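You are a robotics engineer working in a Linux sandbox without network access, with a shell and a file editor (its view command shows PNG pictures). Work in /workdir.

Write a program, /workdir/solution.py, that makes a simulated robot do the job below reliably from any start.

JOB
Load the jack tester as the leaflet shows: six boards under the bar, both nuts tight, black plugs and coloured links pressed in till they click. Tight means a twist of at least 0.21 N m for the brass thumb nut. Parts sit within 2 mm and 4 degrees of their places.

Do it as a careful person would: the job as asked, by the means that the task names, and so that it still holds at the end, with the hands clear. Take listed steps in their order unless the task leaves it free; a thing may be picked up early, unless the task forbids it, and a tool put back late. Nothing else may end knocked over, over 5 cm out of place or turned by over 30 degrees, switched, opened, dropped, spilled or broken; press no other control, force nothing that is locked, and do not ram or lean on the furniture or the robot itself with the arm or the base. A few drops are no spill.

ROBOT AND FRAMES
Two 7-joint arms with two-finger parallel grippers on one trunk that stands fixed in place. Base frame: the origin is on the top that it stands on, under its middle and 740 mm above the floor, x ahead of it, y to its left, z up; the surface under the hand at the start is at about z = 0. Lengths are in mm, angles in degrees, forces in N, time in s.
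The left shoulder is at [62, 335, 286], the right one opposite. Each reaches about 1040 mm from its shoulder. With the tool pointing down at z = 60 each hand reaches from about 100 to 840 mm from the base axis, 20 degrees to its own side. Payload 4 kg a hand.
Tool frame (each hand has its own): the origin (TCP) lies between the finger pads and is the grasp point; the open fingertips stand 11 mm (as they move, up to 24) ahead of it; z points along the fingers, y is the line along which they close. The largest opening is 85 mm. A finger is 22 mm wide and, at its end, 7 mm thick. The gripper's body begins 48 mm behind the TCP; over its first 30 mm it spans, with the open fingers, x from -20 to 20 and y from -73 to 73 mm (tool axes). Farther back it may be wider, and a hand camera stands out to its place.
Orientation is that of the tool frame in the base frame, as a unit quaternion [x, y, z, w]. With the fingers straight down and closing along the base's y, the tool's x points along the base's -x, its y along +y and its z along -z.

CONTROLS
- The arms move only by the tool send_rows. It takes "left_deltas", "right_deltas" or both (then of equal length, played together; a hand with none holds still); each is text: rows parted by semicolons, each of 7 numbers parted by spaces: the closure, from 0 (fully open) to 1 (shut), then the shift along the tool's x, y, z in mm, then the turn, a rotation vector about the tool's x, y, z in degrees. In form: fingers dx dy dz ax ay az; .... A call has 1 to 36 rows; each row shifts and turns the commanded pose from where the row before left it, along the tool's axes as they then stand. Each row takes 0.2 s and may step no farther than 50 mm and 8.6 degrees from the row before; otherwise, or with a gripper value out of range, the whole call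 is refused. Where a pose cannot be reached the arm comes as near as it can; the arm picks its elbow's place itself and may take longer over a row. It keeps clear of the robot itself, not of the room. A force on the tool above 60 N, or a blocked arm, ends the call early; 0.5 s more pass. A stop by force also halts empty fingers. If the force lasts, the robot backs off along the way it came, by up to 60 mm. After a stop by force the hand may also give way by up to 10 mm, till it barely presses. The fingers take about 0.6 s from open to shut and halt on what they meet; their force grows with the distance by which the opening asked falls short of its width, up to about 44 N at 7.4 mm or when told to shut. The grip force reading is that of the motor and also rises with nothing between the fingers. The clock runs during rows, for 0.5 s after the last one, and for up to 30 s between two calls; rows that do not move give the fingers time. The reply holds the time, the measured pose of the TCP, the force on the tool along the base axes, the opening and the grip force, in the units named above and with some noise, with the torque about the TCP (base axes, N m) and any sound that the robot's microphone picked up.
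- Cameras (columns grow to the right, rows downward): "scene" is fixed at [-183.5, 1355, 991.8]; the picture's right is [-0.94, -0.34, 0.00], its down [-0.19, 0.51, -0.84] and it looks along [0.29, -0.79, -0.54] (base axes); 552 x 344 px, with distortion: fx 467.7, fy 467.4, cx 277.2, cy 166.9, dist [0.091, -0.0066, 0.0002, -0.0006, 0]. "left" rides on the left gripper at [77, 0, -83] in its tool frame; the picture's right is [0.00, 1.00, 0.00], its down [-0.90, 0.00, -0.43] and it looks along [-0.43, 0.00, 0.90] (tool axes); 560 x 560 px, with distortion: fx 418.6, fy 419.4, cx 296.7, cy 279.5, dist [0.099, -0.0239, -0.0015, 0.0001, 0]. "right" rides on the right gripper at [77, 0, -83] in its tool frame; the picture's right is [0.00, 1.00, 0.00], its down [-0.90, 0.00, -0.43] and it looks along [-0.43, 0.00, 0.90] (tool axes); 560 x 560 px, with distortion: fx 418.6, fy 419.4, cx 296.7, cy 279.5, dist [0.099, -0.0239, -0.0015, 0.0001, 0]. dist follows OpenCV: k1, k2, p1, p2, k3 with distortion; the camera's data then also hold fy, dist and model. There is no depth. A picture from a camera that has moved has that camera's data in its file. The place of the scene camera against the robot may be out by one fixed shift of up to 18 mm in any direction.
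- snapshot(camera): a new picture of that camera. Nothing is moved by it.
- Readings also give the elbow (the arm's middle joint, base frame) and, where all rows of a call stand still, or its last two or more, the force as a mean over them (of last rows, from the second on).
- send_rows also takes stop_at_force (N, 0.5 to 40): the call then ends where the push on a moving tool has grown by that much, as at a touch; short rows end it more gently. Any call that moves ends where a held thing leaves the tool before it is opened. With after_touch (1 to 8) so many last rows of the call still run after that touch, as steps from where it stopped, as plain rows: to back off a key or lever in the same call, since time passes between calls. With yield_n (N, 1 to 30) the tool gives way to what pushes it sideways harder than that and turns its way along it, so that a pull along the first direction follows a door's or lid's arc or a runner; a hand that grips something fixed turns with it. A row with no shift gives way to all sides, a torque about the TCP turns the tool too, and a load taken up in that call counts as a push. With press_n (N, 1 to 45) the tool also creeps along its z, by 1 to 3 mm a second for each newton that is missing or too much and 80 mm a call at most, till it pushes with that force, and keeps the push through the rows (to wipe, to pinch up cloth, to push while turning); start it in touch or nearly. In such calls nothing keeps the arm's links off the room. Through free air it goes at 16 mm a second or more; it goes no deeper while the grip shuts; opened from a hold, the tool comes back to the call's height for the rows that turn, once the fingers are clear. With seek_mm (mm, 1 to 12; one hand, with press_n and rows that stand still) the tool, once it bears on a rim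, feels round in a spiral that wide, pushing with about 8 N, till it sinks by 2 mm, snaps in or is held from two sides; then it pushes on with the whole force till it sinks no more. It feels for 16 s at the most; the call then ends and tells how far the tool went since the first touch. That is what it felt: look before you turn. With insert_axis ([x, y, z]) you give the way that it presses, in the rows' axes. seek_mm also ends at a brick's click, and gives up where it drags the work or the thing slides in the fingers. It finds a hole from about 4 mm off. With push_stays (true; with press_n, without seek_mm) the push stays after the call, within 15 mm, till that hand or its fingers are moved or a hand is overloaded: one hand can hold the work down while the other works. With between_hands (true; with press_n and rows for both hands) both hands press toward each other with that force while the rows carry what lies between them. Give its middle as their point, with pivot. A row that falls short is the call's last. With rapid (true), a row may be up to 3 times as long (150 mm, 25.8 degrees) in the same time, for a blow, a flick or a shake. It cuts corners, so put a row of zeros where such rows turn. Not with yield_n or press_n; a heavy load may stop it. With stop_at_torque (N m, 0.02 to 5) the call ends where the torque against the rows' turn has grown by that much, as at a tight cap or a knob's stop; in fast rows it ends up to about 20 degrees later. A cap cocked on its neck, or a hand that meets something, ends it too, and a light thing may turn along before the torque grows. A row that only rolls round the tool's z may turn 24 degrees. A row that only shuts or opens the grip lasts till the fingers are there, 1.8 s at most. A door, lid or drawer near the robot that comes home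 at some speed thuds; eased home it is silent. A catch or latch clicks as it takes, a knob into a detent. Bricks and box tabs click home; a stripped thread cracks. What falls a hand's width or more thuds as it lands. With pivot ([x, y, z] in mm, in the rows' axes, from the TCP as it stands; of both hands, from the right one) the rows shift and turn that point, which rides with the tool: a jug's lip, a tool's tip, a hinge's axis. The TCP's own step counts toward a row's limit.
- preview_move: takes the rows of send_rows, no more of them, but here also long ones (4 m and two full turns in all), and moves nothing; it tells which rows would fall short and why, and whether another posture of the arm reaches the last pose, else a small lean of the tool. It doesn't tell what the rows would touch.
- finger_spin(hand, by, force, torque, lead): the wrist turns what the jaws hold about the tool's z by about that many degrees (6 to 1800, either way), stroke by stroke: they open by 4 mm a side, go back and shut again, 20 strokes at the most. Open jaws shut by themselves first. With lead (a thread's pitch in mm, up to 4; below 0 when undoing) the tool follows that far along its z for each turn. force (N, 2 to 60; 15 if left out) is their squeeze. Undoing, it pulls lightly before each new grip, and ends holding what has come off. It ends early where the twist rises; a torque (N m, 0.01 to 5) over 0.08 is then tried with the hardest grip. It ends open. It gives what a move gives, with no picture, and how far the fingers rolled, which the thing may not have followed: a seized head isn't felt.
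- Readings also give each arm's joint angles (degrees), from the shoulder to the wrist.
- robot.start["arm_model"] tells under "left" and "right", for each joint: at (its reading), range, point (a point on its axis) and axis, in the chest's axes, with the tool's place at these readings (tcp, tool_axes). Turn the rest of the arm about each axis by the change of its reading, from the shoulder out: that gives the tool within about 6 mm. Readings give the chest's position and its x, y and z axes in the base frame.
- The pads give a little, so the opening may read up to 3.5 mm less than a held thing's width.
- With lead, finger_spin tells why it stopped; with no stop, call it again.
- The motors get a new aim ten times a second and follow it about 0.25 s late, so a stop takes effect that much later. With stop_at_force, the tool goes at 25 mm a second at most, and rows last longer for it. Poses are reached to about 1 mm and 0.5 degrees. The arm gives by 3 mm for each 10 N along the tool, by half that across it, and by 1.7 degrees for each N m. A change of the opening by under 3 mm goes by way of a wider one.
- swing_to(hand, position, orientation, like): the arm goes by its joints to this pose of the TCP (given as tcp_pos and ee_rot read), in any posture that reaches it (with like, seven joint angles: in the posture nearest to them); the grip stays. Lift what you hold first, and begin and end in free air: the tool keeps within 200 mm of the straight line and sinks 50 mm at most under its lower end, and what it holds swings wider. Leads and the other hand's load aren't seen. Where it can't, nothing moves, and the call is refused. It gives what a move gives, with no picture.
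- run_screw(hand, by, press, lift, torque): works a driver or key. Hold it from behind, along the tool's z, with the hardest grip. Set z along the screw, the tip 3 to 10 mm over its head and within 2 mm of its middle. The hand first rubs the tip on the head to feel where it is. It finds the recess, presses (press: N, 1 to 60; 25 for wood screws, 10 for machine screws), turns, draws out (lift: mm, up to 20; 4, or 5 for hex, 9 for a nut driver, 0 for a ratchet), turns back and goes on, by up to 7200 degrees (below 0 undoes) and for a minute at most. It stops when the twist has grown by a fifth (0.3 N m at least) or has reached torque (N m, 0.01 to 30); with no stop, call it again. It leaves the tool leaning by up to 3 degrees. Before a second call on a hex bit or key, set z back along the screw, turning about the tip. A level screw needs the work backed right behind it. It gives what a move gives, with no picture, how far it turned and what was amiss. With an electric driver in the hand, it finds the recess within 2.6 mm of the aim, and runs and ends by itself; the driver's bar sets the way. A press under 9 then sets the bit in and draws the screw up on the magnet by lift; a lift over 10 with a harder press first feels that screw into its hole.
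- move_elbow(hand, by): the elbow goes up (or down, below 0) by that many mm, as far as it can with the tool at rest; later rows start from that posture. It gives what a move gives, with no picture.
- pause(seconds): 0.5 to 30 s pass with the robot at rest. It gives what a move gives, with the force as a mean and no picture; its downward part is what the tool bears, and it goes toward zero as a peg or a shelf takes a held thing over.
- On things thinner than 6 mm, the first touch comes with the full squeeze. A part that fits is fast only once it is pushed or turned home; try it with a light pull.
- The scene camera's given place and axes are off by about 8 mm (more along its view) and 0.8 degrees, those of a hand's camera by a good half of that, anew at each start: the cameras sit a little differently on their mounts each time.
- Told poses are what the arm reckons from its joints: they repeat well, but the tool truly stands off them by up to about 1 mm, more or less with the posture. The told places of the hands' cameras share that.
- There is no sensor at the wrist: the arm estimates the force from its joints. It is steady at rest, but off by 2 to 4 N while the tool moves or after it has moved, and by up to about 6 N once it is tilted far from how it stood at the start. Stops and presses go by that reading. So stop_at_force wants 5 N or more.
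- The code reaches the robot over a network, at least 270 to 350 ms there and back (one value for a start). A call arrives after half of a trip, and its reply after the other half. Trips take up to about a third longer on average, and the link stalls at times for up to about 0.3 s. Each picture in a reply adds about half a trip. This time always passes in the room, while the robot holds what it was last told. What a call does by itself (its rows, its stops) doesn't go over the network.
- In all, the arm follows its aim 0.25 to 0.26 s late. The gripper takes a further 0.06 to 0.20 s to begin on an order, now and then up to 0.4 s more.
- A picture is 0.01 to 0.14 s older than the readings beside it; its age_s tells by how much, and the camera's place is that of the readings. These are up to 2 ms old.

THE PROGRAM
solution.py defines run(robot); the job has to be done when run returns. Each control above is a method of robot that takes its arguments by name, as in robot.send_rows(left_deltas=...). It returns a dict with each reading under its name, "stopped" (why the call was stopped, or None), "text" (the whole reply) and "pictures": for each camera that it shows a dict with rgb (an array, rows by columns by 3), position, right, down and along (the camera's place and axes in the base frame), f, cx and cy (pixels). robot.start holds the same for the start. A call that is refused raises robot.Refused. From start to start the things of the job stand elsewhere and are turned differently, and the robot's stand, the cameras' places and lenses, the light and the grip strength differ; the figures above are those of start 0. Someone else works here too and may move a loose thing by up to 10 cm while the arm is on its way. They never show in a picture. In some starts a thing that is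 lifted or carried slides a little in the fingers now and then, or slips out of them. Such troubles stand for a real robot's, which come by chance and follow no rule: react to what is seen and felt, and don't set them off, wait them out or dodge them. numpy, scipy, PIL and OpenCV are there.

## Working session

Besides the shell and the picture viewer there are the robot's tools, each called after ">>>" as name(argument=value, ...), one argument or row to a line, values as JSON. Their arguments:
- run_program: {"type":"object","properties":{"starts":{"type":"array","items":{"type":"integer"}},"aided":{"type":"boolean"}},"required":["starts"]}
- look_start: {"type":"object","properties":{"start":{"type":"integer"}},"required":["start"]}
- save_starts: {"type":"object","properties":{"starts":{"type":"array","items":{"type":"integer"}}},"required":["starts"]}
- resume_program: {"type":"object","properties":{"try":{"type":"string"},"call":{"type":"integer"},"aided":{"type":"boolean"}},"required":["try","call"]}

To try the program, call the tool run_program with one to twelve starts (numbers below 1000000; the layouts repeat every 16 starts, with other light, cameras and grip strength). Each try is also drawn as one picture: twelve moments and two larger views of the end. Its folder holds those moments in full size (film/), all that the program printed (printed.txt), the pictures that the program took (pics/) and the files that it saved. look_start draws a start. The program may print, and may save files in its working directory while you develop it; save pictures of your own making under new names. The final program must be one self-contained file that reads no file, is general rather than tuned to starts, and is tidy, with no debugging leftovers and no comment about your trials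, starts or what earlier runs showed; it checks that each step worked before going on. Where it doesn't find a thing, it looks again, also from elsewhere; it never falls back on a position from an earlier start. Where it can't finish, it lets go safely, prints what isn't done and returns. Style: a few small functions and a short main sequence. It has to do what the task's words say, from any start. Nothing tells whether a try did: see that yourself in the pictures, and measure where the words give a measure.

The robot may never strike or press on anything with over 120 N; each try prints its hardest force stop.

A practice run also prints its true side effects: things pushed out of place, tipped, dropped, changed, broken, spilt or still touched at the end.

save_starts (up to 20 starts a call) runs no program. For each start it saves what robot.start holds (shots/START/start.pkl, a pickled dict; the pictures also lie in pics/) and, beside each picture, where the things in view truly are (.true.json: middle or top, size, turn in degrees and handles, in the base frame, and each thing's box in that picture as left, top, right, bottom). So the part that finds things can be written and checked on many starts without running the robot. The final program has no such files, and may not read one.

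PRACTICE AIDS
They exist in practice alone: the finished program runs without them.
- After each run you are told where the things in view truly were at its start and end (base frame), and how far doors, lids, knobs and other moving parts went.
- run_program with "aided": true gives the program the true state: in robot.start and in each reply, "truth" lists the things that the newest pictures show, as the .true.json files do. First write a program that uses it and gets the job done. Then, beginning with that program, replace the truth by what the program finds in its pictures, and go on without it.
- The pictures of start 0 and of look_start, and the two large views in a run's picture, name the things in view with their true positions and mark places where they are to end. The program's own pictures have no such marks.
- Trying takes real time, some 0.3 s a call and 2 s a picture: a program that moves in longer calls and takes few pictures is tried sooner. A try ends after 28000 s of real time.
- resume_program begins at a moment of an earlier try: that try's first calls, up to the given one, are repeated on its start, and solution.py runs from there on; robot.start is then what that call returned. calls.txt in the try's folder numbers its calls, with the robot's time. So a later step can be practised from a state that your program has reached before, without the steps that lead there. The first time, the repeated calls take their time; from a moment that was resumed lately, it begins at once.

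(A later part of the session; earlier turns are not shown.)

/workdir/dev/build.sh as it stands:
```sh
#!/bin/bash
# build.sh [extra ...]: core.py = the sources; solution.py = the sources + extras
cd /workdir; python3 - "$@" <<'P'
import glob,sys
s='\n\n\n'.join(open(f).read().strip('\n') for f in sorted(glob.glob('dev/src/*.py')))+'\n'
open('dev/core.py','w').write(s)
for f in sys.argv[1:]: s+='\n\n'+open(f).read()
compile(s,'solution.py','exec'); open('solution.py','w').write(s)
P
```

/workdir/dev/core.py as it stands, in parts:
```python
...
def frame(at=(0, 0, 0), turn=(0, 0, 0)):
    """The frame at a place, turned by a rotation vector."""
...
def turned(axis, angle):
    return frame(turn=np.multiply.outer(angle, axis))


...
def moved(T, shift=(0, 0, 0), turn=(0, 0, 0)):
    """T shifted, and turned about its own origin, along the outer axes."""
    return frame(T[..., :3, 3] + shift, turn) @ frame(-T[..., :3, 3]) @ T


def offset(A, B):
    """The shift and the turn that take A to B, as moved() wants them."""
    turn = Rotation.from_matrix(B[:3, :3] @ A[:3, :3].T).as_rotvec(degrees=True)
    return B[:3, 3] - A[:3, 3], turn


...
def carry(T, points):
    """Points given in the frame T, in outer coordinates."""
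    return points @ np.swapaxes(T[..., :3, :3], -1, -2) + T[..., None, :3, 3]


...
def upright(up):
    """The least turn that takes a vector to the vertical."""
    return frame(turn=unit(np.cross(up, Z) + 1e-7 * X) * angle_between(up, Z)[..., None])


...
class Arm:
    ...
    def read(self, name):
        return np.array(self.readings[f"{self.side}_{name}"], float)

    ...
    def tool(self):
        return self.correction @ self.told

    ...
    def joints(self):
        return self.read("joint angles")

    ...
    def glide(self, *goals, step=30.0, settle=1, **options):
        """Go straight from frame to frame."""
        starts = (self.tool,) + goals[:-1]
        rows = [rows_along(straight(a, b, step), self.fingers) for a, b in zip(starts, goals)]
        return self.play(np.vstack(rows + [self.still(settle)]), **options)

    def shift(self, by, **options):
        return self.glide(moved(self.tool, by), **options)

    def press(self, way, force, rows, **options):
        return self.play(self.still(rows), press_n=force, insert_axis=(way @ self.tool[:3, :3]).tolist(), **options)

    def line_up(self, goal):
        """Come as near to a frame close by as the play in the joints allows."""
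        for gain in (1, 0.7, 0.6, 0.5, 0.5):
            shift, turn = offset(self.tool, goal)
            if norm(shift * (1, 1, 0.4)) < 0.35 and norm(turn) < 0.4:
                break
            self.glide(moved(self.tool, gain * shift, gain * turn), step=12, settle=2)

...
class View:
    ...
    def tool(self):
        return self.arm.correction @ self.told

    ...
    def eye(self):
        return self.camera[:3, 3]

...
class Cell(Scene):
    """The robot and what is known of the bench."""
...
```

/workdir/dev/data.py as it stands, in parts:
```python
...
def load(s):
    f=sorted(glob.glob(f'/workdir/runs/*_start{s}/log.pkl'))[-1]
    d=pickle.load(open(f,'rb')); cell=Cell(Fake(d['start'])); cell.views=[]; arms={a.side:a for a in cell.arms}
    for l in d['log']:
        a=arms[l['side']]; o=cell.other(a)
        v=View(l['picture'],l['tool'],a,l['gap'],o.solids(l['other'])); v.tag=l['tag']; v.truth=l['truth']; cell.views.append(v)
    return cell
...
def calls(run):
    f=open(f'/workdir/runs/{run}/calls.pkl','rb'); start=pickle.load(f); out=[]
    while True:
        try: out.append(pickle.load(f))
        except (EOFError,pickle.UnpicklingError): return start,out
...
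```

```bash
cd /workdir; head -c 1500 runs/030_start174/calls.txt; echo; grep -n -i -E "seek|finger_spin" runs/030_start174/calls.txt | cut -c1-250
```

```text
1 2.7 s swing_to
2 3.0 s snapshot
3 6.1 s swing_to
4 6.4 s snapshot
5 10.8 s swing_to
6 14.8 s swing_to
7 18.0 s swing_to
8 18.4 s snapshot
9 22.6 s swing_to
10 23.0 s snapshot
11 27.5 s swing_to
12 31.5 s swing_to
13 35.8 s swing_to
14 39.9 s swing_to
15 42.0 s swing_to
16 42.4 s snapshot
17 48.9 s swing_to
18 49.3 s snapshot
19 52.9 s swing_to
20 53.2 s snapshot
21 57.4 s swing_to
22 57.7 s snapshot
23 60.1 s swing_to
24 60.5 s snapshot
25 62.9 s swing_to
26 63.2 s snapshot
27 66.2 s swing_to
28 66.5 s snapshot
29 69.7 s swing_to
30 70.0 s snapshot
31 72.3 s swing_to
32 72.7 s snapshot
33 75.2 s swing_to
34 75.5 s snapshot
35 78.6 s send_rows
36 78.9 s snapshot
37 112.3 s swing_to
38 112.6 s snapshot
39 118.5 s swing_to
40 118.9 s snapshot
41 121.4 s send_rows
42 126.8 s swing_to
43 128.7 s send_rows
44 131.9 s send_rows
45 133.3 s send_rows
46 135.6 s send_rows
47 137.2 s send_rows
48 142.9 s swing_to
49 144.6 s send_rows
50 144.9 s snapshot
51 150.3 s swing_to
52 150.7 s snapshot
53 152.9 s send_rows
54 154.3 s send_rows
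55 155.8 s send_rows
56 157.2 s send_rows
57 158.7 s send_rows
58 161.4 s send_rows
59 163.2 s send_rows
60 165.2 s send_rows
61 166.9 s send_rows
62 167.2 s snapshot
63 167.7 s snapshot
64 171.4 s swing_to
65 171.7 s snapshot
66 174.9 s swing_to
67 175.2 s snapshot
68 177.8 s send_rows
69 179.2 s send_rows
70 181.1 s send_rows
71 182.5 s send_rows
72 184.0 s send_rows
73 185.4 s send_rows
74 186.9 s send_rows
75 189.9 s send_rows
76 191.4 s send_rows
77 
329:329 802.0 s finger_spin
334:334 855.2 s finger_spin
340:340 909.5 s finger_spin
345:345 964.2 s finger_spin
```

```bash
cd /workdir/dev; cat crop.py; cat data.py; cat harness.py hooks.py x_log.py
```

```text
"""crop.py run x y z half [first last] [max]: crops round a place from a run's pictures -> view/a.jpg"""
import sys,glob,json,os,re,cv2,numpy as np
run=sys.argv[1]; P=np.array(list(map(float,sys.argv[2:5]))); half=float(sys.argv[5])
a,b=(int(sys.argv[6]),int(sys.argv[7])) if len(sys.argv)>7 else (0,10**6); mx=int(sys.argv[8]) if len(sys.argv)>8 else 18
far=float(os.environ.get('FAR',260)); S=int(os.environ.get('S',200))
ims=[]
snaps=[int(l.split()[0]) for l in open(f'/workdir/runs/{run}/calls.txt') if 'snapshot' in l]
fs=[f for f in sorted(glob.glob(f'/workdir/runs/{run}/pics/*.json'),key=lambda f:int(os.path.basename(f).split('_')[0])) if 'true' not in f][3:]
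print(len(fs),len(snaps))
for f,n in zip(fs,snaps):
    if not a<=n<=b or 'true' in f: continue
    c=json.load(open(f)); d=P-np.array(c['position']); z=d@np.array(c['along'])
    if z<30 or z>far: continue
    u=c['f']*(d@np.array(c['right']))/z+c['cx']; v=c['f']*(d@np.array(c['down']))/z+c['cy']
    if not(100<u<480 and 80<v<420): continue
    r=half*c['f']/z; M=np.array([[S/2/r,0,S/2-u*S/2/r],[0,S/2/r,S/2-v*S/2/r]])
    im=cv2.warpAffine(cv2.imread(f[:-5]+'.png'),M,(S,S),flags=cv2.INTER_CUBIC)
    im=np.uint8(255*(im/255.)**0.75)
    cv2.putText(im,f'c{n} '+os.path.basename(f)[:-5],(3,14),0,0.45,(0,255,255),1); ims.append(im)
print(len(ims))
if len(ims)>mx: ims=[ims[int(i)] for i in np.linspace(0,len(ims)-1,mx)]
cols=min(len(ims),1200//S)
while len(ims)%cols: ims.append(ims[0]*0)
cv2.imwrite('/workdir/view/a.jpg',np.vstack([np.hstack(ims[i:i+cols]) for i in range(0,len(ims),cols)]))
import pickle,glob,time,sys
from core import *
import core
np.set_printoptions(precision=2,suppress=True,linewidth=200)
OFF={2:(0,100),15:(0,100),4:(0,-100),8:(0,-100),9:(0,-100),11:(0,300),13:(0,400),14:(0,500),12:(-50,-150)}
class Fake:
    Refused=RuntimeError
    def __init__(s,start): s.start=start
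def tester0(s): return frame(np.r_[np.add((315,-5),OFF.get(s%16,(0,0))),0])
def load(s):
    f=sorted(glob.glob(f'/workdir/runs/*_start{s}/log.pkl'))[-1]
    d=pickle.load(open(f,'rb')); cell=Cell(Fake(d['start'])); cell.views=[]; arms={a.side:a for a in cell.arms}
    for l in d['log']:
        a=arms[l['side']]; o=cell.other(a)
        v=View(l['picture'],l['tool'],a,l['gap'],o.solids(l['other'])); v.tag=l['tag']; v.truth=l['truth']; cell.views.append(v)
    return cell
STARTS=[0,2,3,7,9,10,11,12,13,14,15]
def draw(view,items,k=2,crop=None,text=None,out=None):
    """items: (solids,pose,bgr)"""
    im=cv2.resize(view.rgb[:,:,::-1],None,fx=k,fy=k,interpolation=cv2.INTER_CUBIC)
    for solids,pose,col in items:
        p,n,c=outline(solids,carry(inv(pose),view.eye[None])[0],2.5/view.scale(pose[:3,3])*2/k*1.5)
        for u in (view.project(carry(pose,p))+.5)*k-.5:
            if abs(u).max()<1e4: cv2.circle(im,(int(u[0]*16),int(u[1]*16)),8,col,-1,cv2.LINE_AA,4)
    if crop is not None:
        c,r=crop; u=(view.project(np.array([c],float))[0]+.5)*k; r=int(r*view.scale(np.array(c))*k)
        im=cv2.getRectSubPix(im,(2*r,2*r),tuple(map(float,u.round()+.5)))
    if out: im=cv2.resize(im,(out,out),interpolation=cv2.INTER_AREA)
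    if text: cv2.putText(im,text,(3,12),0,0.42,(0,255,255),1,cv2.LINE_AA)
    return im
def show(ims,cols,name='a'):
    h=max(i.shape[0] for i in ims); w=max(i.shape[1] for i in ims)
    ims=[cv2.copyMakeBorder(i,0,h-i.shape[0],0,w-i.shape[1],0) for i in ims]
    while len(ims)%cols: ims.append(ims[0]*0)
    cv2.imwrite(f'/workdir/view/{name}.jpg',np.vstack([np.hstack(ims[i:i+cols]) for i in range(0,len(ims),cols)]),[1,93])
def vec(T): return np.concatenate(offset(np.eye(4),T))

def loadcal(s):
    cell=load(s); T=cell.tester=tester0(s)
    try: CAL=pickle.load(open('/workdir/dev/cal2.pkl','rb'))
    except FileNotFoundError: CAL={}
    for a in cell.arms:
        if (s,a.side) not in CAL:
            c=T@inv(calibrate(a,[v for v in cell.views if v.tag=='cal' and v.arm is a],T)); CAL[s,a.side]=a.mount,c,a.gains
            pickle.dump(CAL,open('/workdir/dev/cal2.pkl','wb'))
        a.mount,a.correction,a.gains=CAL[s,a.side]
    cell.fixtures=placed(fixture_shapes(),T); cell.standing+=placed(neighbour_shapes(),T)
    return cell
NAMES={'jack board':'board','clamp bar':'bar','brass thumb nut':'nut','black test plug':'plug','red link plug':'red link','yellow link plug':'yellow link','blue link plug':'blue link'}
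def truths(views):
    seen=[]
    for v in views:
        for t in v.truth or []:
            if t['name'] in NAMES and not any(norm(np.subtract(t['centre'],s['centre']))<5 for s in seen): seen.append(t)
    return seen
def centre(p): return carry(p.pose,np.array([[0,0,9.5 if p.kind.name=='board' else 0]]))[0]
def match(p,T):
    c=[t for t in T if NAMES[t['name']]==p.kind.name]
    if not c: return None,99
    t=min(c,key=lambda t:norm(centre(p)-t['centre'])); return t,norm(centre(p)-t['centre'])
def tilt(p): return angle_between(p.pose[:3,2],Z)
def calls(run):
    f=open(f'/workdir/runs/{run}/calls.pkl','rb'); start=pickle.load(f); out=[]
    while True:
        try: out.append(pickle.load(f))
        except (EOFError,pickle.UnpicklingError): return start,out
def told(r,side): return frame(r[side+'_tcp_pos'],Rotation.from_quat(r[side+'_ee_rot']).as_rotvec(degrees=True))
import harness,os,re
def state(run,n,name):
    """latest state of that name at or before call n"""
    fs=glob.glob(f'/workdir/runs/{run}/states/*_{name}.pkl'); num=lambda f:int(os.path.basename(f).split('_')[0])
    return harness.load(max((f for f in fs if num(f)<=n),key=num),vars(core))
def states(batch,name):
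    for f in sorted(glob.glob(f'/workdir/runs/{batch}*/states/*_{name}.pkl'),key=lambda f:[int(x) for x in re.findall(r'\d+',f)]):
        b,s,n=re.findall(r'\d+',f)[:3]
        if os.path.basename(f)==f'{n}_{name}.pkl': yield f'{s}:{n}',harness.load(f,vars(core))
def raw(run,n,size=None):
    while not os.path.exists(f'/workdir/runs/{run}/raw/{n}.npy'): n-=1
    im=np.load(f'/workdir/runs/{run}/raw/{n}.npy')[:,:,::-1].copy()
    if size: im=cv2.resize(im,(size,size),interpolation=cv2.INTER_AREA)
    cv2.putText(im,f'{run[9:]}:{n}',(3,14),0,0.5,(0,255,255),1); return im
import json
def shots(run,count=99):
    """a fresh cell and the first views of a run"""
    start,cs=calls(run); cell=Cell(Fake(start)); arms={a.side:a for a in cell.arms}; out=[]
    metas=[f for f in sorted(glob.glob(f'/workdir/runs/{run}/pics/*.json'),key=lambda f:int(os.path.basename(f).split('_')[0])) if not os.path.basename(f).startswith('000') and 'true' not in f]; n=0
    for name,k,r in cs:
        if isinstance(r,str): continue
        n+=1
        if name!='snapshot': cell.arms[0].readings.update(r); continue
        if len(out)>=min(count,len(metas)): break
        p=json.load(open(metas[len(out)])); p['rgb']=np.load(f'/workdir/runs/{run}/raw/{n}.npy'); a=arms[k['camera']]
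        v=View(p,a.told,a,a.gap,cell.other(a).silhouette()); v.n=n; v.truth=r.get("truth"); v.meta=p; v.last=a.told; out.append(v)
    return cell,out
def recal(cell,views):
    for a in cell.arms:
        vs=sorted([v for v in views if v.arm is a],key=lambda v:v.n)[:3]; a.correction=np.eye(4); a.mount=CAMERA
        a.correction=cell.tester@inv(calibrate(a,vs,cell.tester))
def dry(cell):
    """make the arms move without a robot"""
    def put(a,q):
        T=a.chain.forward(q)[0]; a.readings.update({a.side+'_joint angles':q,a.side+'_tcp_pos':T[:3,3],a.side+'_ee_rot':Rotation.from_matrix(T[:3,:3]).as_quat()})
    def swing(a,s,q): put(a,q); print('   swing',a.side,q.round().astype(int),a.told[:3,3].round())
    Arm.swing=swing; Arm.set_gap=lambda a,g:a.readings.update({a.side+'_finger_gap':g})
    class V:
        def __init__(s,a): s.eye=(a.tool@a.mount)[:3,3]
    Cell.snap=lambda c,a:V(a)
    return put
_hl=harness.load
def _load(f,G,robot=None):
    o=_hl(f,G,robot); c=o[0]
    if isinstance(c,Cell) and c.tester is not None:
        c.fixtures=placed(fixture_shapes(),c.tester)
        if not hasattr(c,'steps'):
            c.steps=leaflet_steps(c.tester)
            for p in c.parts:
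                if p.seated: c.seats_under(p,(5,5,20))[0].part=p
        c.__dict__.setdefault('shoved',[])
        for a in c.arms: a.__dict__.setdefault('trail',[])
    return o
harness.load=_load
import json
def from_pics(run,upto=10**6):
    """cell and views (with .n = call number) rebuilt from a clean run's pictures"""
    start=pickle.load(open('/workdir/shots/0/start.pkl','rb')); cell=Cell(Fake(start)); arms={a.side:a for a in cell.arms}
    snaps=[int(l.split()[0]) for l in open(f'/workdir/runs/{run}/calls.txt') if 'snapshot' in l]
    fs=[f for f in sorted(glob.glob(f'/workdir/runs/{run}/pics/*.json'),key=lambda f:int(os.path.basename(f).split('_')[0])) if 'true' not in f][3:]
    views=[]
    for f,n in zip(fs,snaps):
        if n>upto: break
        p=json.load(open(f)); p['rgb']=cv2.imread(f[:-5]+'.png')[:,:,::-1].copy()
        R=np.array([p['right'],p['down'],p['along']]).T@CAMERA[:3,:3].T
        v=View(p,frame(np.array(p['position'])-R@CAMERA[:3,3]),arms[f[:-5].split('_')[-1]],85,[]); v.n=n; views.append(v)
    return cell,views
"""dev only: trace, state snapshots (states/N_name.pkl), resume"""
import pickle,time,builtins,os,io,sys,glob,traceback
import numpy as np, cv2
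class P(pickle.Pickler):
    def persistent_id(s,o):
        n=type(o).__name__
        if n=='Kind': return ('kind',o.name)
        if n=='Hold': return ('hold',)+next((k.name,i) for k in s.G['KINDS'] for i,h in enumerate(s.G['holds_of'](k)) if h is o)
        if n=='Logged': return ('robot',)
        if isinstance(o,type) and s.G.get(o.__name__) is o and o.__name__!='Rotation': return ('class',o.__name__)
        if isinstance(o,np.ndarray) and o.ndim==3 and o.dtype==np.uint8: return ('rgb',s.files[id(o)])
class U(pickle.Unpickler):
    def persistent_load(s,p):
        K={k.name:k for k in s.G['KINDS']}
        if p[0]=='kind': return K[p[1]]
        if p[0]=='hold': return s.G['holds_of'](K[p[1]])[p[2]]
        if p[0]=='robot': return s.robot
        if p[0]=='class': return s.G[p[1]]
        return p[1]
FILES={}
def lazy(G):
    V=G['View']
    def get(v):
        r=v.__dict__['rgb']
        if isinstance(r,str):
            v.file=f=r; r=v.__dict__['rgb']=cv2.GaussianBlur(np.load(f),(0,0),0.6); FILES[id(r)]=f
        return r
    V.rgb=property(get,lambda v,x:v.__dict__.__setitem__('rgb',x))
def load(f,G,robot=None):
    lazy(G); u=U(open(f,'rb')); u.G=G; u.robot=robot; return u.load()
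class Logged:
    def __init__(s,robot):
        s._r=robot; s.start=robot.start; s.Refused=robot.Refused; s._f=open('trace.txt','w'); s._n=0; s._t=time.time(); s._p=open('calls.pkl','wb'); s.last=None; s.truth=None
        if 'arm_model' not in s.start: s.start=dict(s.start,arm_model=pickle.load(open('/workdir/shots/0/start.pkl','rb'))['arm_model'])
        pickle.dump({k:v for k,v in s.start.items() if k!='pictures'},s._p)
    def note(s,*a): print('      #',*a,file=s._f,flush=True)
    def __getattr__(s,name):
        if name.startswith('__'): raise AttributeError(name)
        def f(**k):
            if os.path.exists('/workdir/STOP') or time.time()-s._t>LIMIT: raise KeyboardInterrupt
            s._n+=1; t=time.time()
            try: r=getattr(s._r,name)(**k)
            except s.Refused as e:
                s._n-=1; print(name,'REFUSED',e,file=s._f,flush=True); pickle.dump((name,k,str(e)),s._p); raise
            side=k.get('hand') or k.get('camera') or ('left' if 'left_deltas' in k else 'right')
            o={a:b for a,b in k.items() if a not in('hand','camera','left_deltas','right_deltas','like','position','orientation')}
            line=f"{s._n} [{t-s._t:.0f}+{time.time()-t:.1f}] {name[:5]} {side[0]}"
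            if name=='send_rows': line+=f" n={k[side+'_deltas'].count(';')+1}"
            if 'time' in r:
                ex=[l for l in r['text'].split('\n') if not l.startswith(('time','left_','right_','chest','truth')) and 'joints allow' not in l]
                line+=f" {o or ''} t={r['time']} p={r[side+'_tcp_pos']} F={r[side+'_force']} gap={r[side+'_finger_gap']}/{r[side+'_grasp_force']} q={[round(v) for v in r[side+'_joint angles']]} {' | '.join(ex)}"
            print(line.replace(', ',','),file=s._f,flush=True)
            if name=='snapshot':
                s.last=os.path.abspath(f'raw/{s._n}.npy'); np.save(s.last,r['pictures'][side]['rgb']); s.truth=r.get('truth')
            pickle.dump((name,k,{a:b for a,b in r.items() if a!='pictures'}),s._p); s._p.flush()
            return r
        return f
LIMIT=float(open('/workdir/dev/limit').read())
def main(G,run,robot):
    cv2.setNumThreads(1)
    r=Logged(robot); os.makedirs('raw',exist_ok=True); os.makedirs('states',exist_ok=True)
    def pr(*a):
        r.note('PRINT',*a)
        if not G.get('QUIET',True) or str(a[0]).startswith(('Not','The')): builtins.print(*a)
    G['print']=pr; G['note']=r.note; np.set_printoptions(precision=1,suppress=True,linewidth=200)
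    init=G['View'].__init__
    def vinit(v,*a): init(v,*a); FILES[id(v.rgb)]=r.last; v.truth=r.truth; v.n=r._n
    G['View'].__init__=vinit
    vec=lambda T:np.concatenate(G['offset'](np.eye(4),T)); off=lambda A,B:np.concatenate(G['offset'](A,B))
    def save(name,*o):
        p=P(open(f'states/{r._n}_{name}.pkl','wb')); p.G=G; p.files=FILES; p.dump(o)
    def desc(cell,p): return f"{p.kind.name}{(p.pose-cell.tester)[:3,3].round().astype(int).tolist()}t{G['angle_between'](p.pose[:3,2],G['Z']):.0f}s{p.score:.2f}".replace(' ','')
    def wrap(owner,name,before=None,after=None,keep=True):
        d=G if owner is None else None
        f=G.get(name) if d else getattr(G[owner],name,None)
        if f is None: return
        def g(*a,**k):
            if keep: save(name,*a)
            b=before(*a) if before else None
            if isinstance(b,str): r.note(name,b)
            res=f(*a,**k)
            if after: r.note(name,'->',after(res,b,*a))
            return res
        if d: G[name]=g
        else: setattr(G[owner],name,g)
    exec(open('/workdir/dev/hooks.py').read(),dict(G,G=G,wrap=wrap,desc=desc,vec=vec,off=off,r=r))
    c=time.process_time()
    try: run(r)
    except KeyboardInterrupt: builtins.print('CUT OFF by the harness')
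    except Exception: r.note(traceback.format_exc()); raise
    builtins.print('real %.0f s, cpu %.0f s'%(time.time()-r._t,time.process_time()-c))
wrap(None,'fill',lambda cell,seat:f"=== {seat.kind.name} y={(seat.poses[0]-cell.tester)[1,3]:.0f}")
wrap(None,'survey',None,lambda res,b,cell,*a:' '.join(desc(cell,p) for p in cell.loose()))
wrap('Scene','find_parts')
wrap('Scene','review',lambda cell,*a:list(cell.parts),lambda res,b,cell,*a:' '.join(['-'+desc(cell,p) for p in b if not any(q.kind is p.kind and norm(q.middle-p.middle)<6 for q in cell.parts)]+['+'+desc(cell,p) for p in cell.parts if not any(q.kind is p.kind and norm(q.middle-p.middle)<6 for q in b)]))
wrap(None,'take',lambda cell,part,seat:desc(cell,part))
wrap(None,'take_hold',lambda cell,g:f"{g.arm.side} w{g.hold.width} gap{g.gap:.0f} cost{g.cost:.1f} tilt{angle_between(g.tool[:3,2],-Z):.0f} skew{vec(g.askew)[[3,5]]} at{g.tool[:3,3]}",keep=False)
wrap(None,'lay_down',lambda cell,arm,seat:'')
wrap(None,'put_in')
wrap(None,'do_step')
wrap(None,'audit',lambda *a:'')
wrap(None,'measure_load',lambda cell,arm,views:arm.load.in_hand,lambda res,b,cell,arm,views:f"{arm.load.part.kind.name} lean{angle_between(arm.tool[:3,2],-Z):.0f} nv{len(views)} s{res.score:.2f} {off(b,inv(arm.tool)@res.pose)}")
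wrap(None,'lower',None,lambda res,b,arm,goal:f"{off(goal,arm.load.part.pose)}",keep=False)
for _n in ('set_in','click_in'): wrap(None,_n,None,lambda res,b,arm,goal:f"{res} {off(goal,arm.load.part.pose)}",keep=False)
wrap('Seat','misfit',None,None,keep=False)
wrap(None,'is_seated',None,lambda res,*a:res)
wrap(None,'shove',lambda cell,part:desc(cell,part),lambda res,b,cell,part:f'{res} {desc(cell,part)}')
import pickle as _pk, time as _tm, sys as _sys
_sys.path.insert(0, '/workdir/dev')
import harness as _h
_run = run
def run(robot): _h.main(globals(), _run, robot)
```

```bash
cd /workdir/dev; awk 'NR>=300 && NR<=620{d=$2-p; p=$2; printf "%s:%s%.0f ", $1, ($4=="send_rows"?"r":$4=="snapshot"?"P":$4=="swing_to"?"w":"SPIN"), d}' ../runs/030_start174/calls.txt; echo; S=200 python3 crop.py 030_start174 297 353 66 35 345 700 30
```

```text
300:w689 301:w3 302:w3 303:w3 304:w4 305:w4 306:r2 307:r1 308:r2 309:r3 310:r1 311:r2 312:r2 313:r2 314:w4 315:w4 316:P0 317:w3 318:w4 319:w3 320:w3 321:P0 322:w4 323:w3 324:w3 325:w3 326:r2 327:r3 328:r7 329:SPIN37 330:r1 331:r2 332:r1 333:r2 334:SPIN47 335:r2 336:r1 337:r2 338:r1 339:r2 340:SPIN47 341:r1 342:r2 343:r1 344:r2 345:SPIN49 346:r1 347:r2 348:r2 349:P0 350:P1 351:w4 352:P0 353:w3 354:P0 355:r2 356:w4 357:w4 358:w3 359:w4 360:w3 361:w3 362:r2 363:r2 364:r1 365:r2 366:r1 367:r3 368:r1 369:r2 370:r2 371:r2 372:w4 373:r4 374:r1 375:r2 376:r2 377:r2 378:P0 379:w6 380:P0 381:r2 382:w3 383:w4 384:w3 385:w3 386:w3 387:r2 388:r2 389:r1 390:r1 391:r2 392:r3 393:r1 394:r2 395:r2 396:w3 397:P0 398:w4 399:w3 400:r2 401:P0 402:r3 403:w4 404:w4 405:r2 406:r1 407:r2 408:r17 409:r2 410:r2 411:r2 412:r2 413:r2 414:P0 415:w4 416:P0 417:r3 418:r2 419:w3 420:r2 421:r3 422:r1 423:r2 424:r1 425:r2 426:r2 427:r2 428:P0 429:w3 430:P0 431:r2 432:w2 433:r2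 434:r2 435:r3 436:r1 437:r2 438:r1 439:r2 440:r2 441:r2 442:P0 443:w3 444:P0 445:r3 446:w2 447:r2 448:r3 449:r2 450:r2 451:r1 452:r2 453:r2 454:w2 455:P0 456:w3 457:P0 458:w3 459:P0 460:w3 461:P0 462:w3 463:P0 464:w3 465:P0 466:w3 467:P0 468:w4 469:P0 470:w2 471:P0 472:w3 473:r2 474:P0 475:r3 476:w3 477:r2 478:r2 479:r1 480:r2 481:r1 482:r3 483:r1 484:r2 485:r2 486:r2 487:r1 488:w3 489:P0 490:w4 491:P0 492:w3 493:P0 494:w3 495:P0 496:w3 497:P0 498:w3 499:P0 500:w4 501:P0 502:w4 503:P0 504:w3 505:P0 506:w3 507:P0 508:r2 509:w3 510:r2 511:r3 512:r1 513:r2 514:r2 515:r2 516:r2 517:w3 518:P0 519:w4 520:P0 521:w3 522:P0 523:w4 524:P0 525:w3 526:P0 527:w3 528:w6 529:w2 530:P0 531:w2 532:w3 533:w4 534:P0 535:w4 536:P0 537:r3 538:r2 539:w3 540:r2 541:r2 542:r3 543:r1 544:r2 545:r2 546:r2 547:r2 548:w2 549:P0 550:w3 551:P0 552:w3 553:P0 554:w3 555:P0 556:r2 557:w4 558:P0 559:w4 560:P0 561:w2 562:P0 563:w4 564:P0 565:w4 566:P0 567:w3 568:r2 569:P0 570:r2 571:r2 572:w6 573:r2 574:r1 575:r3 576:r1 577:r2 578:r1 579:r2 580:r2 581:w3 582:P0 583:w6 584:P0 585:w4 586:P0 587:w3 588:w2 589:P0 590:w4 591:w4 592:P0 593:w6 594:P0 595:w4 596:P0 597:w4 598:P0 599:w4 600:P0 601:r2 602:w4 603:w4 604:w3 605:w3 606:P0 607:r3 608:w3 609:w2 610:w3 611:w3 612:w4 613:w3 614:r2 615:r2 616:r1 617:r4 618:r1 619:r2 620:r2 
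305 305
24
```

View /workdir/view/a.jpg

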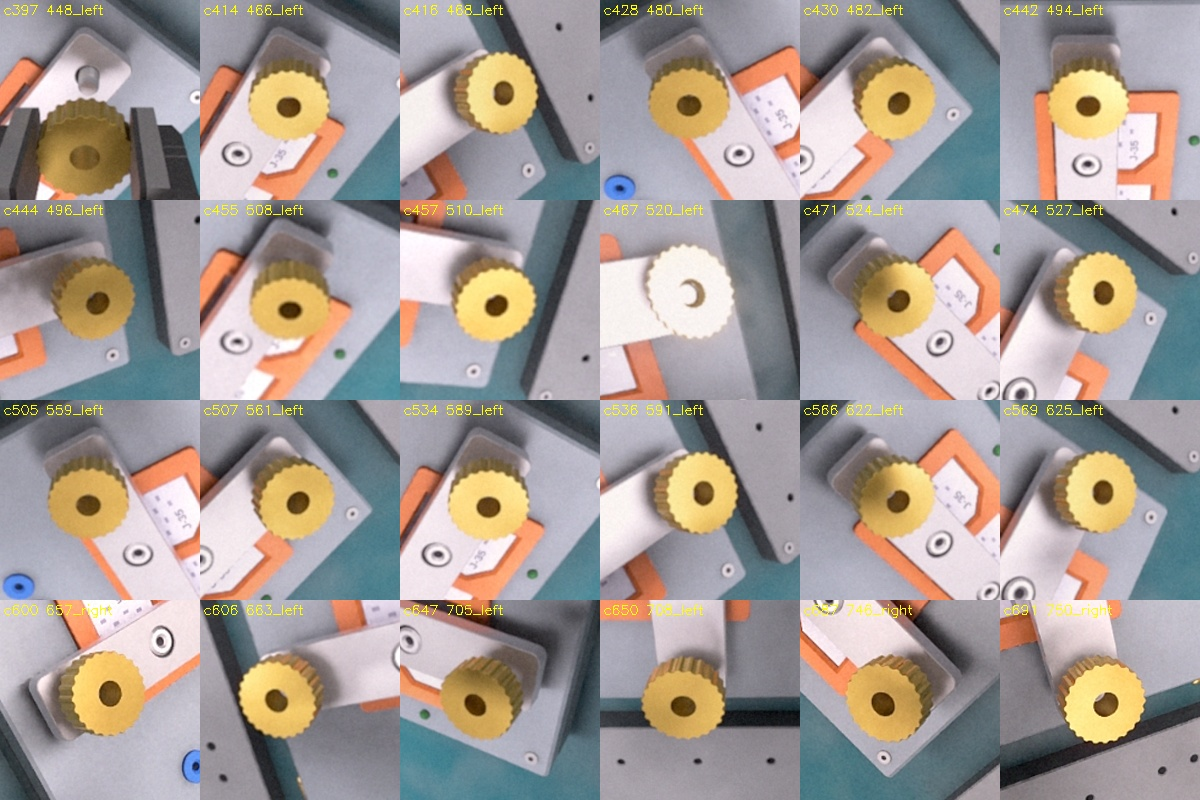

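```bash
cd /workdir/dev; cat > cl.sh <<'E'
#!/bin/bash
# cl.sh run from to: compact list of calls with their durations
awk -v a=$2 -v b=$3 '{d=$2-p; p=$2} NR>=a && NR<=b{ printf "%s%s%.0f ", (NR%10==0?"["$1"]":""), ($4=="send_rows"?"r":$4=="snapshot"?"P":$4=="swing_to"?"w":"SPIN"), d}' /workdir/runs/$1/calls.txt; echo
E
chmod +x cl.sh; grep finger_spin ../runs/030_start172/calls.txt; ./cl.sh 030_start172 330 470; S=200 FAR=330 python3 crop.py 030_start172 247 -297 66 35 360 900 18
```

```text
350 810.9 s finger_spin
352 859.4 s finger_spin
358 913.1 s finger_spin
360 963.5 s finger_spin
[330]r1 r1 r1 r1 r2 r17 r2 r1 r1 P0 [340]w3 w3 P0 w3 w3 r2 r2 r1 r2 r7 [350]SPIN47 r1 SPIN47 r1 r1 r2 r1 r1 SPIN47 r1 [360]SPIN49 r1 r2 r2 P0 P0 w4 P0 w3 r2 [370]w5 P0 r2 w2 r2 r1 r1 r1 r1 r3 [380]r1 r2 r2 w4 r2 r4 r1 r2 r2 r3 [390]P0 w4 P0 r2 r2 r2 r2 r1 r2 r1 [400]r3 r1 r2 r2 w4 P0 w2 P0 r2 r2 [410]r1 r1 r2 r2 r17 r2 r1 r1 P0 r2 [420]P0 r2 r1 r2 r1 r1 r3 r17 r2 r1 [430]r2 w2 r1 r2 r2 r2 P0 w4 r2 P0 [440]r3 P0 w3 P0 w5 P0 r2 w4 w4 w4 [450]P0 w2 P0 w4 P0 w2 P0 w3 P0 w3 [460]P0 w4 P0 w4 P0 w3 w2 P0 r4 P0 [470]w3 
293 293
12
```

View /workdir/view/a.jpg

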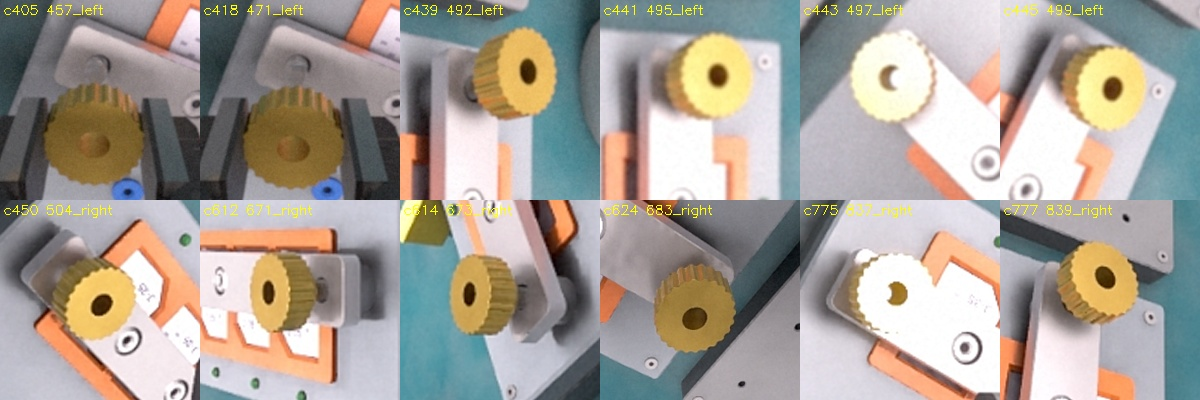

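```bash
cd /workdir/dev; cat x_exp.py; cat ../runs/028_start158/printed.txt | cut -c1-250; for s in 162 163 164 165 166 167 168 169 170 171 172 174; do echo -n "$s: "; awk '{d=$2-p; p=$2} $4=="finger_spin"{ if(!insp) printf "%s(%.0f)SPIN ", $1, last; insp=1; n=0} $4=="snapshot"{insp=0} $4=="send_rows" && d>12 {printf "[%s:r%.0f] ", $1, d} {last=d}' ../runs/030_start$s/calls.txt; echo; done
```

```text
def run(robot):
    cell = Cell(robot); arm = cell.arms[0]; arm.fingers = 1.0
    def nut(tag):
        r = robot.snapshot(camera='left')
        print(tag, arm.tool[:3, 3].round(1), [(t['centre'], t.get('tilt')) for t in r['truth'] if 'nut' in t['name'] and t['centre'][1] < 500])
    def seek():
        r = arm.press(-Z, 10, 2, seek_mm=4); print('   ', r['stopped'], r['text'].split('\n')[-2:])
    nut('start'); seek(); nut('seek')
    home = arm.tool.copy(); home[:3, 3] = (297, 353, 97)
    for d in ((0, 0), (0, 1.5), (-2, 0), (0, -2.5), (-2.5, 2.5), (1, -1), (5, 0)):
        r = arm.shift(8 * Z, step=2, stop_at_force=12)
        nut('lifted ' + str(bool(r['stopped'])))
        if r['stopped']:
            break
        arm.line_up(moved(home, (*d, 0)))
        arm.shift(-14 * Z, step=1.5, settle=2, stop_at_force=6)
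        nut(f'lower {d}'); seek(); nut('seek')
real 39 s, cpu 0 s
162: [316:r17] 333(10)SPIN [375:r17] [385:r18] [427:r18] 439(6)SPIN 
163: [292:r18] [303:r17] 359(7)SPIN 414(7)SPIN 
164: 335(7)SPIN 388(6)SPIN 
165: 400(7)SPIN 452(7)SPIN [842:r18] 
166: 323(7)SPIN 398(8)SPIN [625:r13] 
167: 306(6)SPIN 386(8)SPIN 
168: [307:r17] 359(7)SPIN [425:r17] 442(5)SPIN 
169: [303:r17] [337:r18] 370(7)SPIN [417:r17] [431:r17] [467:r18] [479:r17] [521:r18] 534(7)SPIN 
170: 312(7)SPIN [358:r17] 373(7)SPIN 
171: 328(8)SPIN 378(6)SPIN 
172: [335:r17] 350(7)SPIN [414:r17] [427:r17] 
174: 329(7)SPIN [408:r17] 
```

```bash
cd /workdir/dev; sed -E "s/'insert_axis': \[[^]]*\],?//; s/q=\[[^]]*\]//" ../runs/028_start158/trace.txt | cut -c1-330; for r in 025 026 027; do echo $r; sed -E "s/'insert_axis': \[[^]]*\],?//; s/q=\[[^]]*\]//" ../runs/${r}_start158/trace.txt | cut -c1-250 | head -20; done
```

```text
1 [0+1.2] snaps l
      # PRINT start [299.7 353.6  93.8] [([300.0, 354.0, 72.0], 0)]
2 [1+5.4] send_ l n=2 {'press_n': 10,'seek_mm': 4} t=1729.1 p=[295.9,353.4,91.0] F=[-0.2,3.0,-0.5] gap=27.6/28.3  the left tool went since the first touch: [-3.8,-0.4,-2.6] | stopped in row 2 (left hand): it sank and bears again,or is held from two sides; the commanded pose is now the measured one
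      # PRINT     stopped in row 2 (left hand): it sank and bears again, or is held from two sides; the commanded pose is now the measured one ['chest axes: [[1.0, 0.0, 0.0], [0.0, 1.0, 0.0], [0.0, 0.0, 1.0]]', 'stopped in row 2 (left hand): it sank and bears again, or is held from two sides; the commanded pose is now the measur
3 [7+1.0] snaps l
      # PRINT seek [295.9 353.4  91. ] [([297.0, 353.0, 69.0], 0)]
4 [8+1.3] send_ l n=6 {'stop_at_force': 12} t=1731.6 p=[295.8,353.0,99.3] F=[-0.5,1.1,-1.8] gap=27.6/27.9  
5 [9+0.9] snaps l
      # PRINT lifted False [295.8 353.   99.3] [([297.0, 353.0, 77.0], 0)]
6 [10+1.0] send_ l n=3  t=1733.4 p=[296.5,353.3,97.1] F=[0.3,0.1,-0.3] gap=27.6/27.6  
7 [11+0.9] send_ l n=3  t=1734.9 p=[297.3,353.3,96.9] F=[-1.4,0.8,-1.6] gap=27.6/27.9  
8 [12+0.9] send_ l n=3  t=1736.3 p=[297.3,353.3,96.9] F=[-1.4,1.2,-1.6] gap=27.6/27.5  
9 [13+0.8] send_ l n=3  t=1737.7 p=[297.3,353.3,96.9] F=[-1.1,1.1,-1.9] gap=27.6/28.0  
10 [14+0.8] send_ l n=3  t=1739.1 p=[297.4,353.3,96.9] F=[-1.0,1.1,-2.4] gap=27.6/28.0  
11 [14+1.2] send_ l n=12 {'stop_at_force': 6} t=1741.1 p=[296.5,352.9,91.4] F=[-0.8,1.7,0.1] gap=27.6/27.8  stopped in row 6 (left hand): the force on the tool changed by as much as was asked; the commanded pose now lies on the row's line,as far along as the tool got
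12 [16+1.0] snaps l
      # PRINT lower (0, 0) [296.5 352.9  91.4] [([297.0, 353.0, 69.0], 0)]
13 [17+4.4] send_ l n=2 {'press_n': 10,'seek_mm': 4} t=1747.5 p=[296.6,352.7,91.2] F=[-1.0,0.9,-0.4] gap=27.6/28.1  the left tool went since the first touch: [0.1,-0.1,-0.2] | stopped in row 2 (left hand): it sank and bears again,or is held from two sides; the commanded pose is now the measured one
      # PRINT     stopped in row 2 (left hand): it sank and bears again, or is held from two sides; the commanded pose is now the measured one ['chest axes: [[1.0, 0.0, 0.0], [0.0, 1.0, 0.0], [0.0, 0.0, 1.0]]', 'stopped in row 2 (left hand): it sank and bears again, or is held from two sides; the commanded pose is now the measur
14 [21+1.0] snaps l
      # PRINT seek [296.6 352.7  91.2] [([297.0, 353.0, 69.0], 0)]
15 [22+1.4] send_ l n=6 {'stop_at_force': 12} t=1750.0 p=[296.3,352.5,99.0] F=[-2.0,-0.3,-0.7] gap=27.6/27.8  
16 [23+0.9] snaps l
      # PRINT lifted False [296.3 352.5  99. ] [([297.0, 353.0, 77.0], 0)]
17 [24+0.9] send_ l n=3  t=1751.9 p=[297.0,354.2,97.0] F=[-1.2,0.3,-1.1] gap=27.6/28.0  
18 [25+0.9] send_ l n=3  t=1753.3 p=[296.9,355.0,97.6] F=[-0.9,1.9,-0.7] gap=27.6/27.9  
19 [26+0.8] send_ l n=3  t=1754.8 p=[297.4,355.2,96.8] F=[-0.7,1.1,-0.4] gap=27.6/27.7  
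20 [27+0.9] send_ l n=3  t=1756.2 p=[296.7,354.1,96.3] F=[0.2,1.7,-1.1] gap=27.6/27.6  
21 [28+0.9] send_ l n=3  t=1757.6 p=[297.4,354.4,97.5] F=[-1.2,0.7,0.1] gap=27.6/28.5  
22 [29+1.1] send_ l n=12 {'stop_at_force': 6} t=1759.3 p=[295.8,353.5,92.5] F=[-2.3,-0.3,-1.6] gap=27.6/27.6  stopped in row 5 (left hand): the force on the tool changed by as much as was asked; the commanded pose now lies on the row's line,as far along as the tool got
23 [30+0.9] snaps l
      # PRINT lower (0, 1.5) [295.8 353.5  92.5] [([297.0, 353.0, 69.0], 0)]
24 [31+5.0] send_ l n=2 {'press_n': 10,'seek_mm': 4} t=1766.5 p=[295.9,353.3,92.0] F=[-0.5,1.2,0.2] gap=27.6/28.1  the left tool went since the first touch: [0.1,-0.3,-0.4] | stopped in row 2 (left hand): it sank and bears again,or is held from two sides; the commanded pose is now the measured one
      # PRINT     stopped in row 2 (left hand): it sank and bears again, or is held from two sides; the commanded pose is now the measured one ['chest axes: [[1.0, 0.0, 0.0], [0.0, 1.0, 0.0], [0.0, 0.0, 1.0]]', 'stopped in row 2 (left hand): it sank and bears again, or is held from two sides; the commanded pose is now the measur
25 [36+1.0] snaps l
      # PRINT seek [295.9 353.3  92. ] [([297.0, 353.0, 69.0], 0)]
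26 [36+1.1] send_ l n=6 {'stop_at_force': 12} t=1768.6 p=[295.9,353.3,92.1] F=[-0.7,1.6,0.2] gap=27.6/27.7  stopped in row 4 (left hand): the force on the tool changed by as much as was asked; the commanded pose now lies on the row's line,as far along as the tool got
27 [38+0.9] snaps l
      # PRINT lifted True [295.9 353.3  92.1] [([297.0, 353.0, 69.0], 0)]
025
026
027
1 [0+1.0] swing r  t=2.7 p=[264.9,251.4,385.6] F=[-0.3,-0.6,0.5] gap=85.2/0.0  
2 [1+0.9] snaps r
3 [2+1.2] swing l  t=6.2 p=[303.0,543.8,171.1] F=[-0.8,-1.7,-1.0] gap=85.2/0.0  
4 [3+1.0] snaps l
5 [4+1.5] swing r  t=10.8 p=[511.2,-347.4,342.0] F=[0.1,0.1,-0.1] gap=85.2/0.0  
6 [6+1.4] swing r  t=14.7 p=[108.9,-600.6,293.9] F=[0.9,-0.5,1.5] gap=85.2/0.1  
7 [7+1.5] swing l  t=17.9 p=[370.5,459.5,158.8] F=[0.3,2.5,-1.0] gap=85.2/0.1  
8 [9+0.9] snaps l
9 [10+1.5] swing l  t=22.6 p=[304.8,398.1,142.2] F=[0.6,1.3,-0.4] gap=85.2/0.1  
10 [11+1.0] snaps l
11 [13+1.5] swing l  t=27.4 p=[227.9,512.5,175.7] F=[0.4,0.2,0.0] gap=85.2/0.1  
12 [14+1.3] swing l  t=31.3 p=[108.7,601.1,294.2] F=[-0.3,0.0,-1.7] gap=85.2/0.1  
13 [15+1.9] swing r  t=36.2 p=[617.1,-343.0,332.9] F=[0.6,-1.8,0.2] gap=85.2/0.0  
14 [17+1.4] swing r  t=40.3 p=[301.3,420.5,329.8] F=[-1.0,-0.9,0.9] gap=85.2/0.0  
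15 [19+1.0] swing r  t=42.4 p=[301.5,419.4,160.3] F=[-0.5,-0.8,1.1] gap=85.2/0.1  
16 [20+0.8] snaps r
17 [21+2.1] swing r  t=49.2 p=[345.9,431.7,160.2] F=[-0.3,-0.5,0.3] gap=85.2/0.0  
18 [23+1.0] snaps r
19 [24+1.4] swing r  t=53.8 p=[335.4,394.4,132.9] F=[-0.6,-1.9,1.1] gap=85.2/0.0  
20 [25+1.9] snaps rsed: can't read ../runs/025_start158/trace.txt: No such file or directory
sed: can't read ../runs/026_start158/trace.txt: No such file or directory
```

```bash
cd /workdir/dev; python3 -c "
import pickle; d=pickle.load(open('/workdir/shots/0/start.pkl','rb')); print(d['arm_model']['left']['range'])"; cat limit; cat > x_exp.py <<'E'

QUIET = False
def run(robot):
    cell = Cell(robot); arm = min(cell.arms, key=lambda a: a.gap); arm.fingers = 1.0
    studs = np.array([(247, -297), (247, -13), (297, 353), (297, -247), (297, 37), (297, -47), (297, 237), (297, 137), (297, -147)])
    stud = studs[norm(studs - arm.tool[:2, 3], axis=1).argmin()]
    def nut():
        r = robot.snapshot(camera=arm.side)
        t = min((t for t in r['truth'] if 'nut' in t['name']), key=lambda t: norm(np.subtract(t['centre'][:2], stud)))
        return np.r_[np.subtract(t['centre'], (*stud, 0)), t['tilt']]
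    pos = lambda: (arm.tool[:3, 3] - (*stud, 0)).round(1)
    def turn(by, **k):
        axis = frame((*(arm.tool @ frame(inhand))[:2, 3], 0))
        return arm.glide(*[axis @ turned(Z, -a) @ inv(axis) @ arm.tool for a in np.linspace(0, by, abs(by) // 8 + 2)[1:]], **k)
    def pull():
        return bool(arm.shift(6 * Z, step=1.5, stop_at_force=8)['stopped'])
    def free():
        for n in range(8):
            if not pull():
                return n
            turn(-20)
        raise KeyboardInterrupt
    n = nut(); home = moved(arm.tool, (-n[0], -n[1], 76 - n[2])); inhand = carry(inv(arm.tool), np.array([n[:3] + (*stud, 0)]))[0]
    print('start', pos(), n, 'lean', offset(upright(-arm.tool[:3, 2]), np.eye(4))[1], 'inhand', inhand, 'J7', arm.joints[6], 'grip', arm.read('grasp_force'))
    r = arm.press(-Z, 9, 2, seek_mm=4); print('seek', pos(), nut(), r['stopped'], [l for l in r['text'].split('\n') if not l.startswith(('time', 'left_', 'right_', 'chest', 'truth'))])
    print('freed after', free())
    for d in ((0, 0), (1.5, 0), (0, -1.5), (-2.5, 0), (0, 2.5), (2.5, 2.5), (0, 0)):
        arm.line_up(moved(home, (*d, 0))); above = nut()
        arm.shift(-14 * Z, step=1.5, settle=2, stop_at_force=6)
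        out = [d, 'above', above, 'low', pos(), nut()]
        for by in (10, 20, 30):
            turn(by); caught = pull(); out += [by, caught]
            if caught:
                break
            arm.shift(-14 * Z, step=1.5, settle=2, stop_at_force=6)
        out += [nut(), 'freed', free()]
        print(*out)
E
./build.sh dev/x_exp.py dev/x_log.py
```

```text
[[-175.0, 175.0], [-126.0, 126.0], [-175.0, 175.0], [2.0, 145.0], [-175.0, 175.0], [-117.0, 117.0], [-175.0, 175.0]]
5400
```

>>> resume_program(
  try="030_start172",
  call=413,
  aided=true,
)

```text
start 172: the program ran to its end; ended at 1274 s after 122 calls; force stops 0; side effects: tester nut0 is still touched; picture: runs/031_start172/film.png
truly, at the start (base frame, mm): jack board middle [225.0, 93.0, 15.0], turned 105.0 degrees; jack board middle [108.0, 193.0, 9.0], turned -8.0 degrees; jack board middle [122.0, 58.0, 9.0], turned 33.0 degrees; jack board middle [25.0, -142.0, 9.0], turned -145.0 degrees; jack board middle [134.0, -56.0, 9.0], turned 33.0 degrees; jack board middle [439.0, 66.0, 9.0], turned -152.0 degrees; clamp bar middle [405.0, -155.0, 21.0], turned -90.0 degrees; brass thumb nut middle [149.0, -375.0, 8.0], turned -106.0 degrees; brass thumb nut middle [447.0, -114.0, 8.0], turned 13.0 degrees; black test plug middle [402.0, -404.0, 7.0], turned 137.0 degrees; black test plug middle [143.0, -142.0, 7.0], turned 139.0 degrees; black test plug middle [437.0, -474.0, 7.0], turned -6.0 degrees; black test plug middle [443.0, -155.0, 7.0], turned -170.0 degrees; black test plug middle [-21.0, -316.0, 7.0], turned -148.0 degrees; red link plug middle [415.0, -351.0, 20.0], turned -53.0 degrees; yellow link plug middle [164.0, -189.0, 20.0], turned -170.0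 degrees
truly, at the end (base frame, mm): jack board middle [239.0, -55.0, 45.0], turned -89.0 degrees; jack board middle [239.0, -255.0, 45.0], turned -89.0 degrees; jack board middle [239.0, -95.0, 45.0], turned -89.0 degrees; jack board middle [239.0, -135.0, 45.0], turned -90.0 degrees; jack board middle [239.0, -175.0, 45.0], turned -90.0 degrees; jack board middle [239.0, -215.0, 45.0], turned -90.0 degrees; clamp bar middle [247.0, -154.0, 50.0], turned -90.0 degrees; brass thumb nut middle [247.0, -297.0, 75.0], turned -158.0 degrees; brass thumb nut middle [247.0, -13.0, 62.0], turned -24.0 degrees; black test plug middle [402.0, -404.0, 7.0], turned 137.0 degrees; black test plug middle [143.0, -142.0, 7.0], turned 139.0 degrees; black test plug middle [437.0, -474.0, 7.0], turned -6.0 degrees; black test plug middle [443.0, -155.0, 7.0], turned -170.0 degrees; black test plug middle [-21.0, -316.0, 7.0], turned -148.0 degrees; red link plug middle [415.0, -351.0, 20.0], turned -53.0 degrees; yellow link plug middle [164.0, -189.0, 20.0], turned -170.0 degrees
start [ 0.2  0.1 90.5] [ 0.  0. 69.  0.] lean [ 0.  -0.6  0. ] inhand [ 0.4  0.1 21.5] J7 82.0 grip 28.7
seek [ 0.   0.3 88. ] [ 0.  0. 69.  0.] None ["left joints allow a turn about the tool's z of: [110.0, -280.0]", 'the left tool went since the first touch: [-0.1, 0.2, -2.4]']
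freed after 1
(0, 0) above [ 0.  1. 79.  1.] low [ 0.   0.2 87.1] [ 0.  0. 69.  0.] 10 True [ 0.  0. 69.  0.] freed 1
(1.5, 0) above [ 2.  0. 80.  0.] low [ 2.9  0.1 89.5] [ 3.  0. 72.  0.] 10 False 20 False 30 True [ 0.  0. 69.  0.] freed 3
(0, -1.5) above [ 0. -2. 80.  1.] low [ 0.3 -1.5 88.7] [ 0. -2. 71.  0.] 10 False 20 False 30 True [ 0.  0. 69.  0.] freed 2
(-2.5, 0) above [-3.  0. 80.  0.] low [-2.1 -0.3 89.1] [-3. -1. 72.  0.] 10 False 20 False 30 True [ 0.  0. 69.  0.] freed 2
(0, 2.5) above [ 1.  3. 79.  0.] low [ 0.3  0.3 86.8] [ 1.  1. 71.  0.] 10 False 20 True [ 0.  0. 69.  0.] freed 1
(2.5, 2.5) above [ 2.  2. 80.  0.] low [ 2.1  1.  86.8] [ 0.  0. 69.  0.] 10 True [ 0.  0. 69.  0.] freed 1
(0, 0) above [-2. -1. 80.  0.] low [ 0.9  0.4 88.2] [ 0.  0. 71.  2.] 10 False 20 True [ 0.  0. 69.  0.] freed 1
real 233 s, cpu 1 s
```

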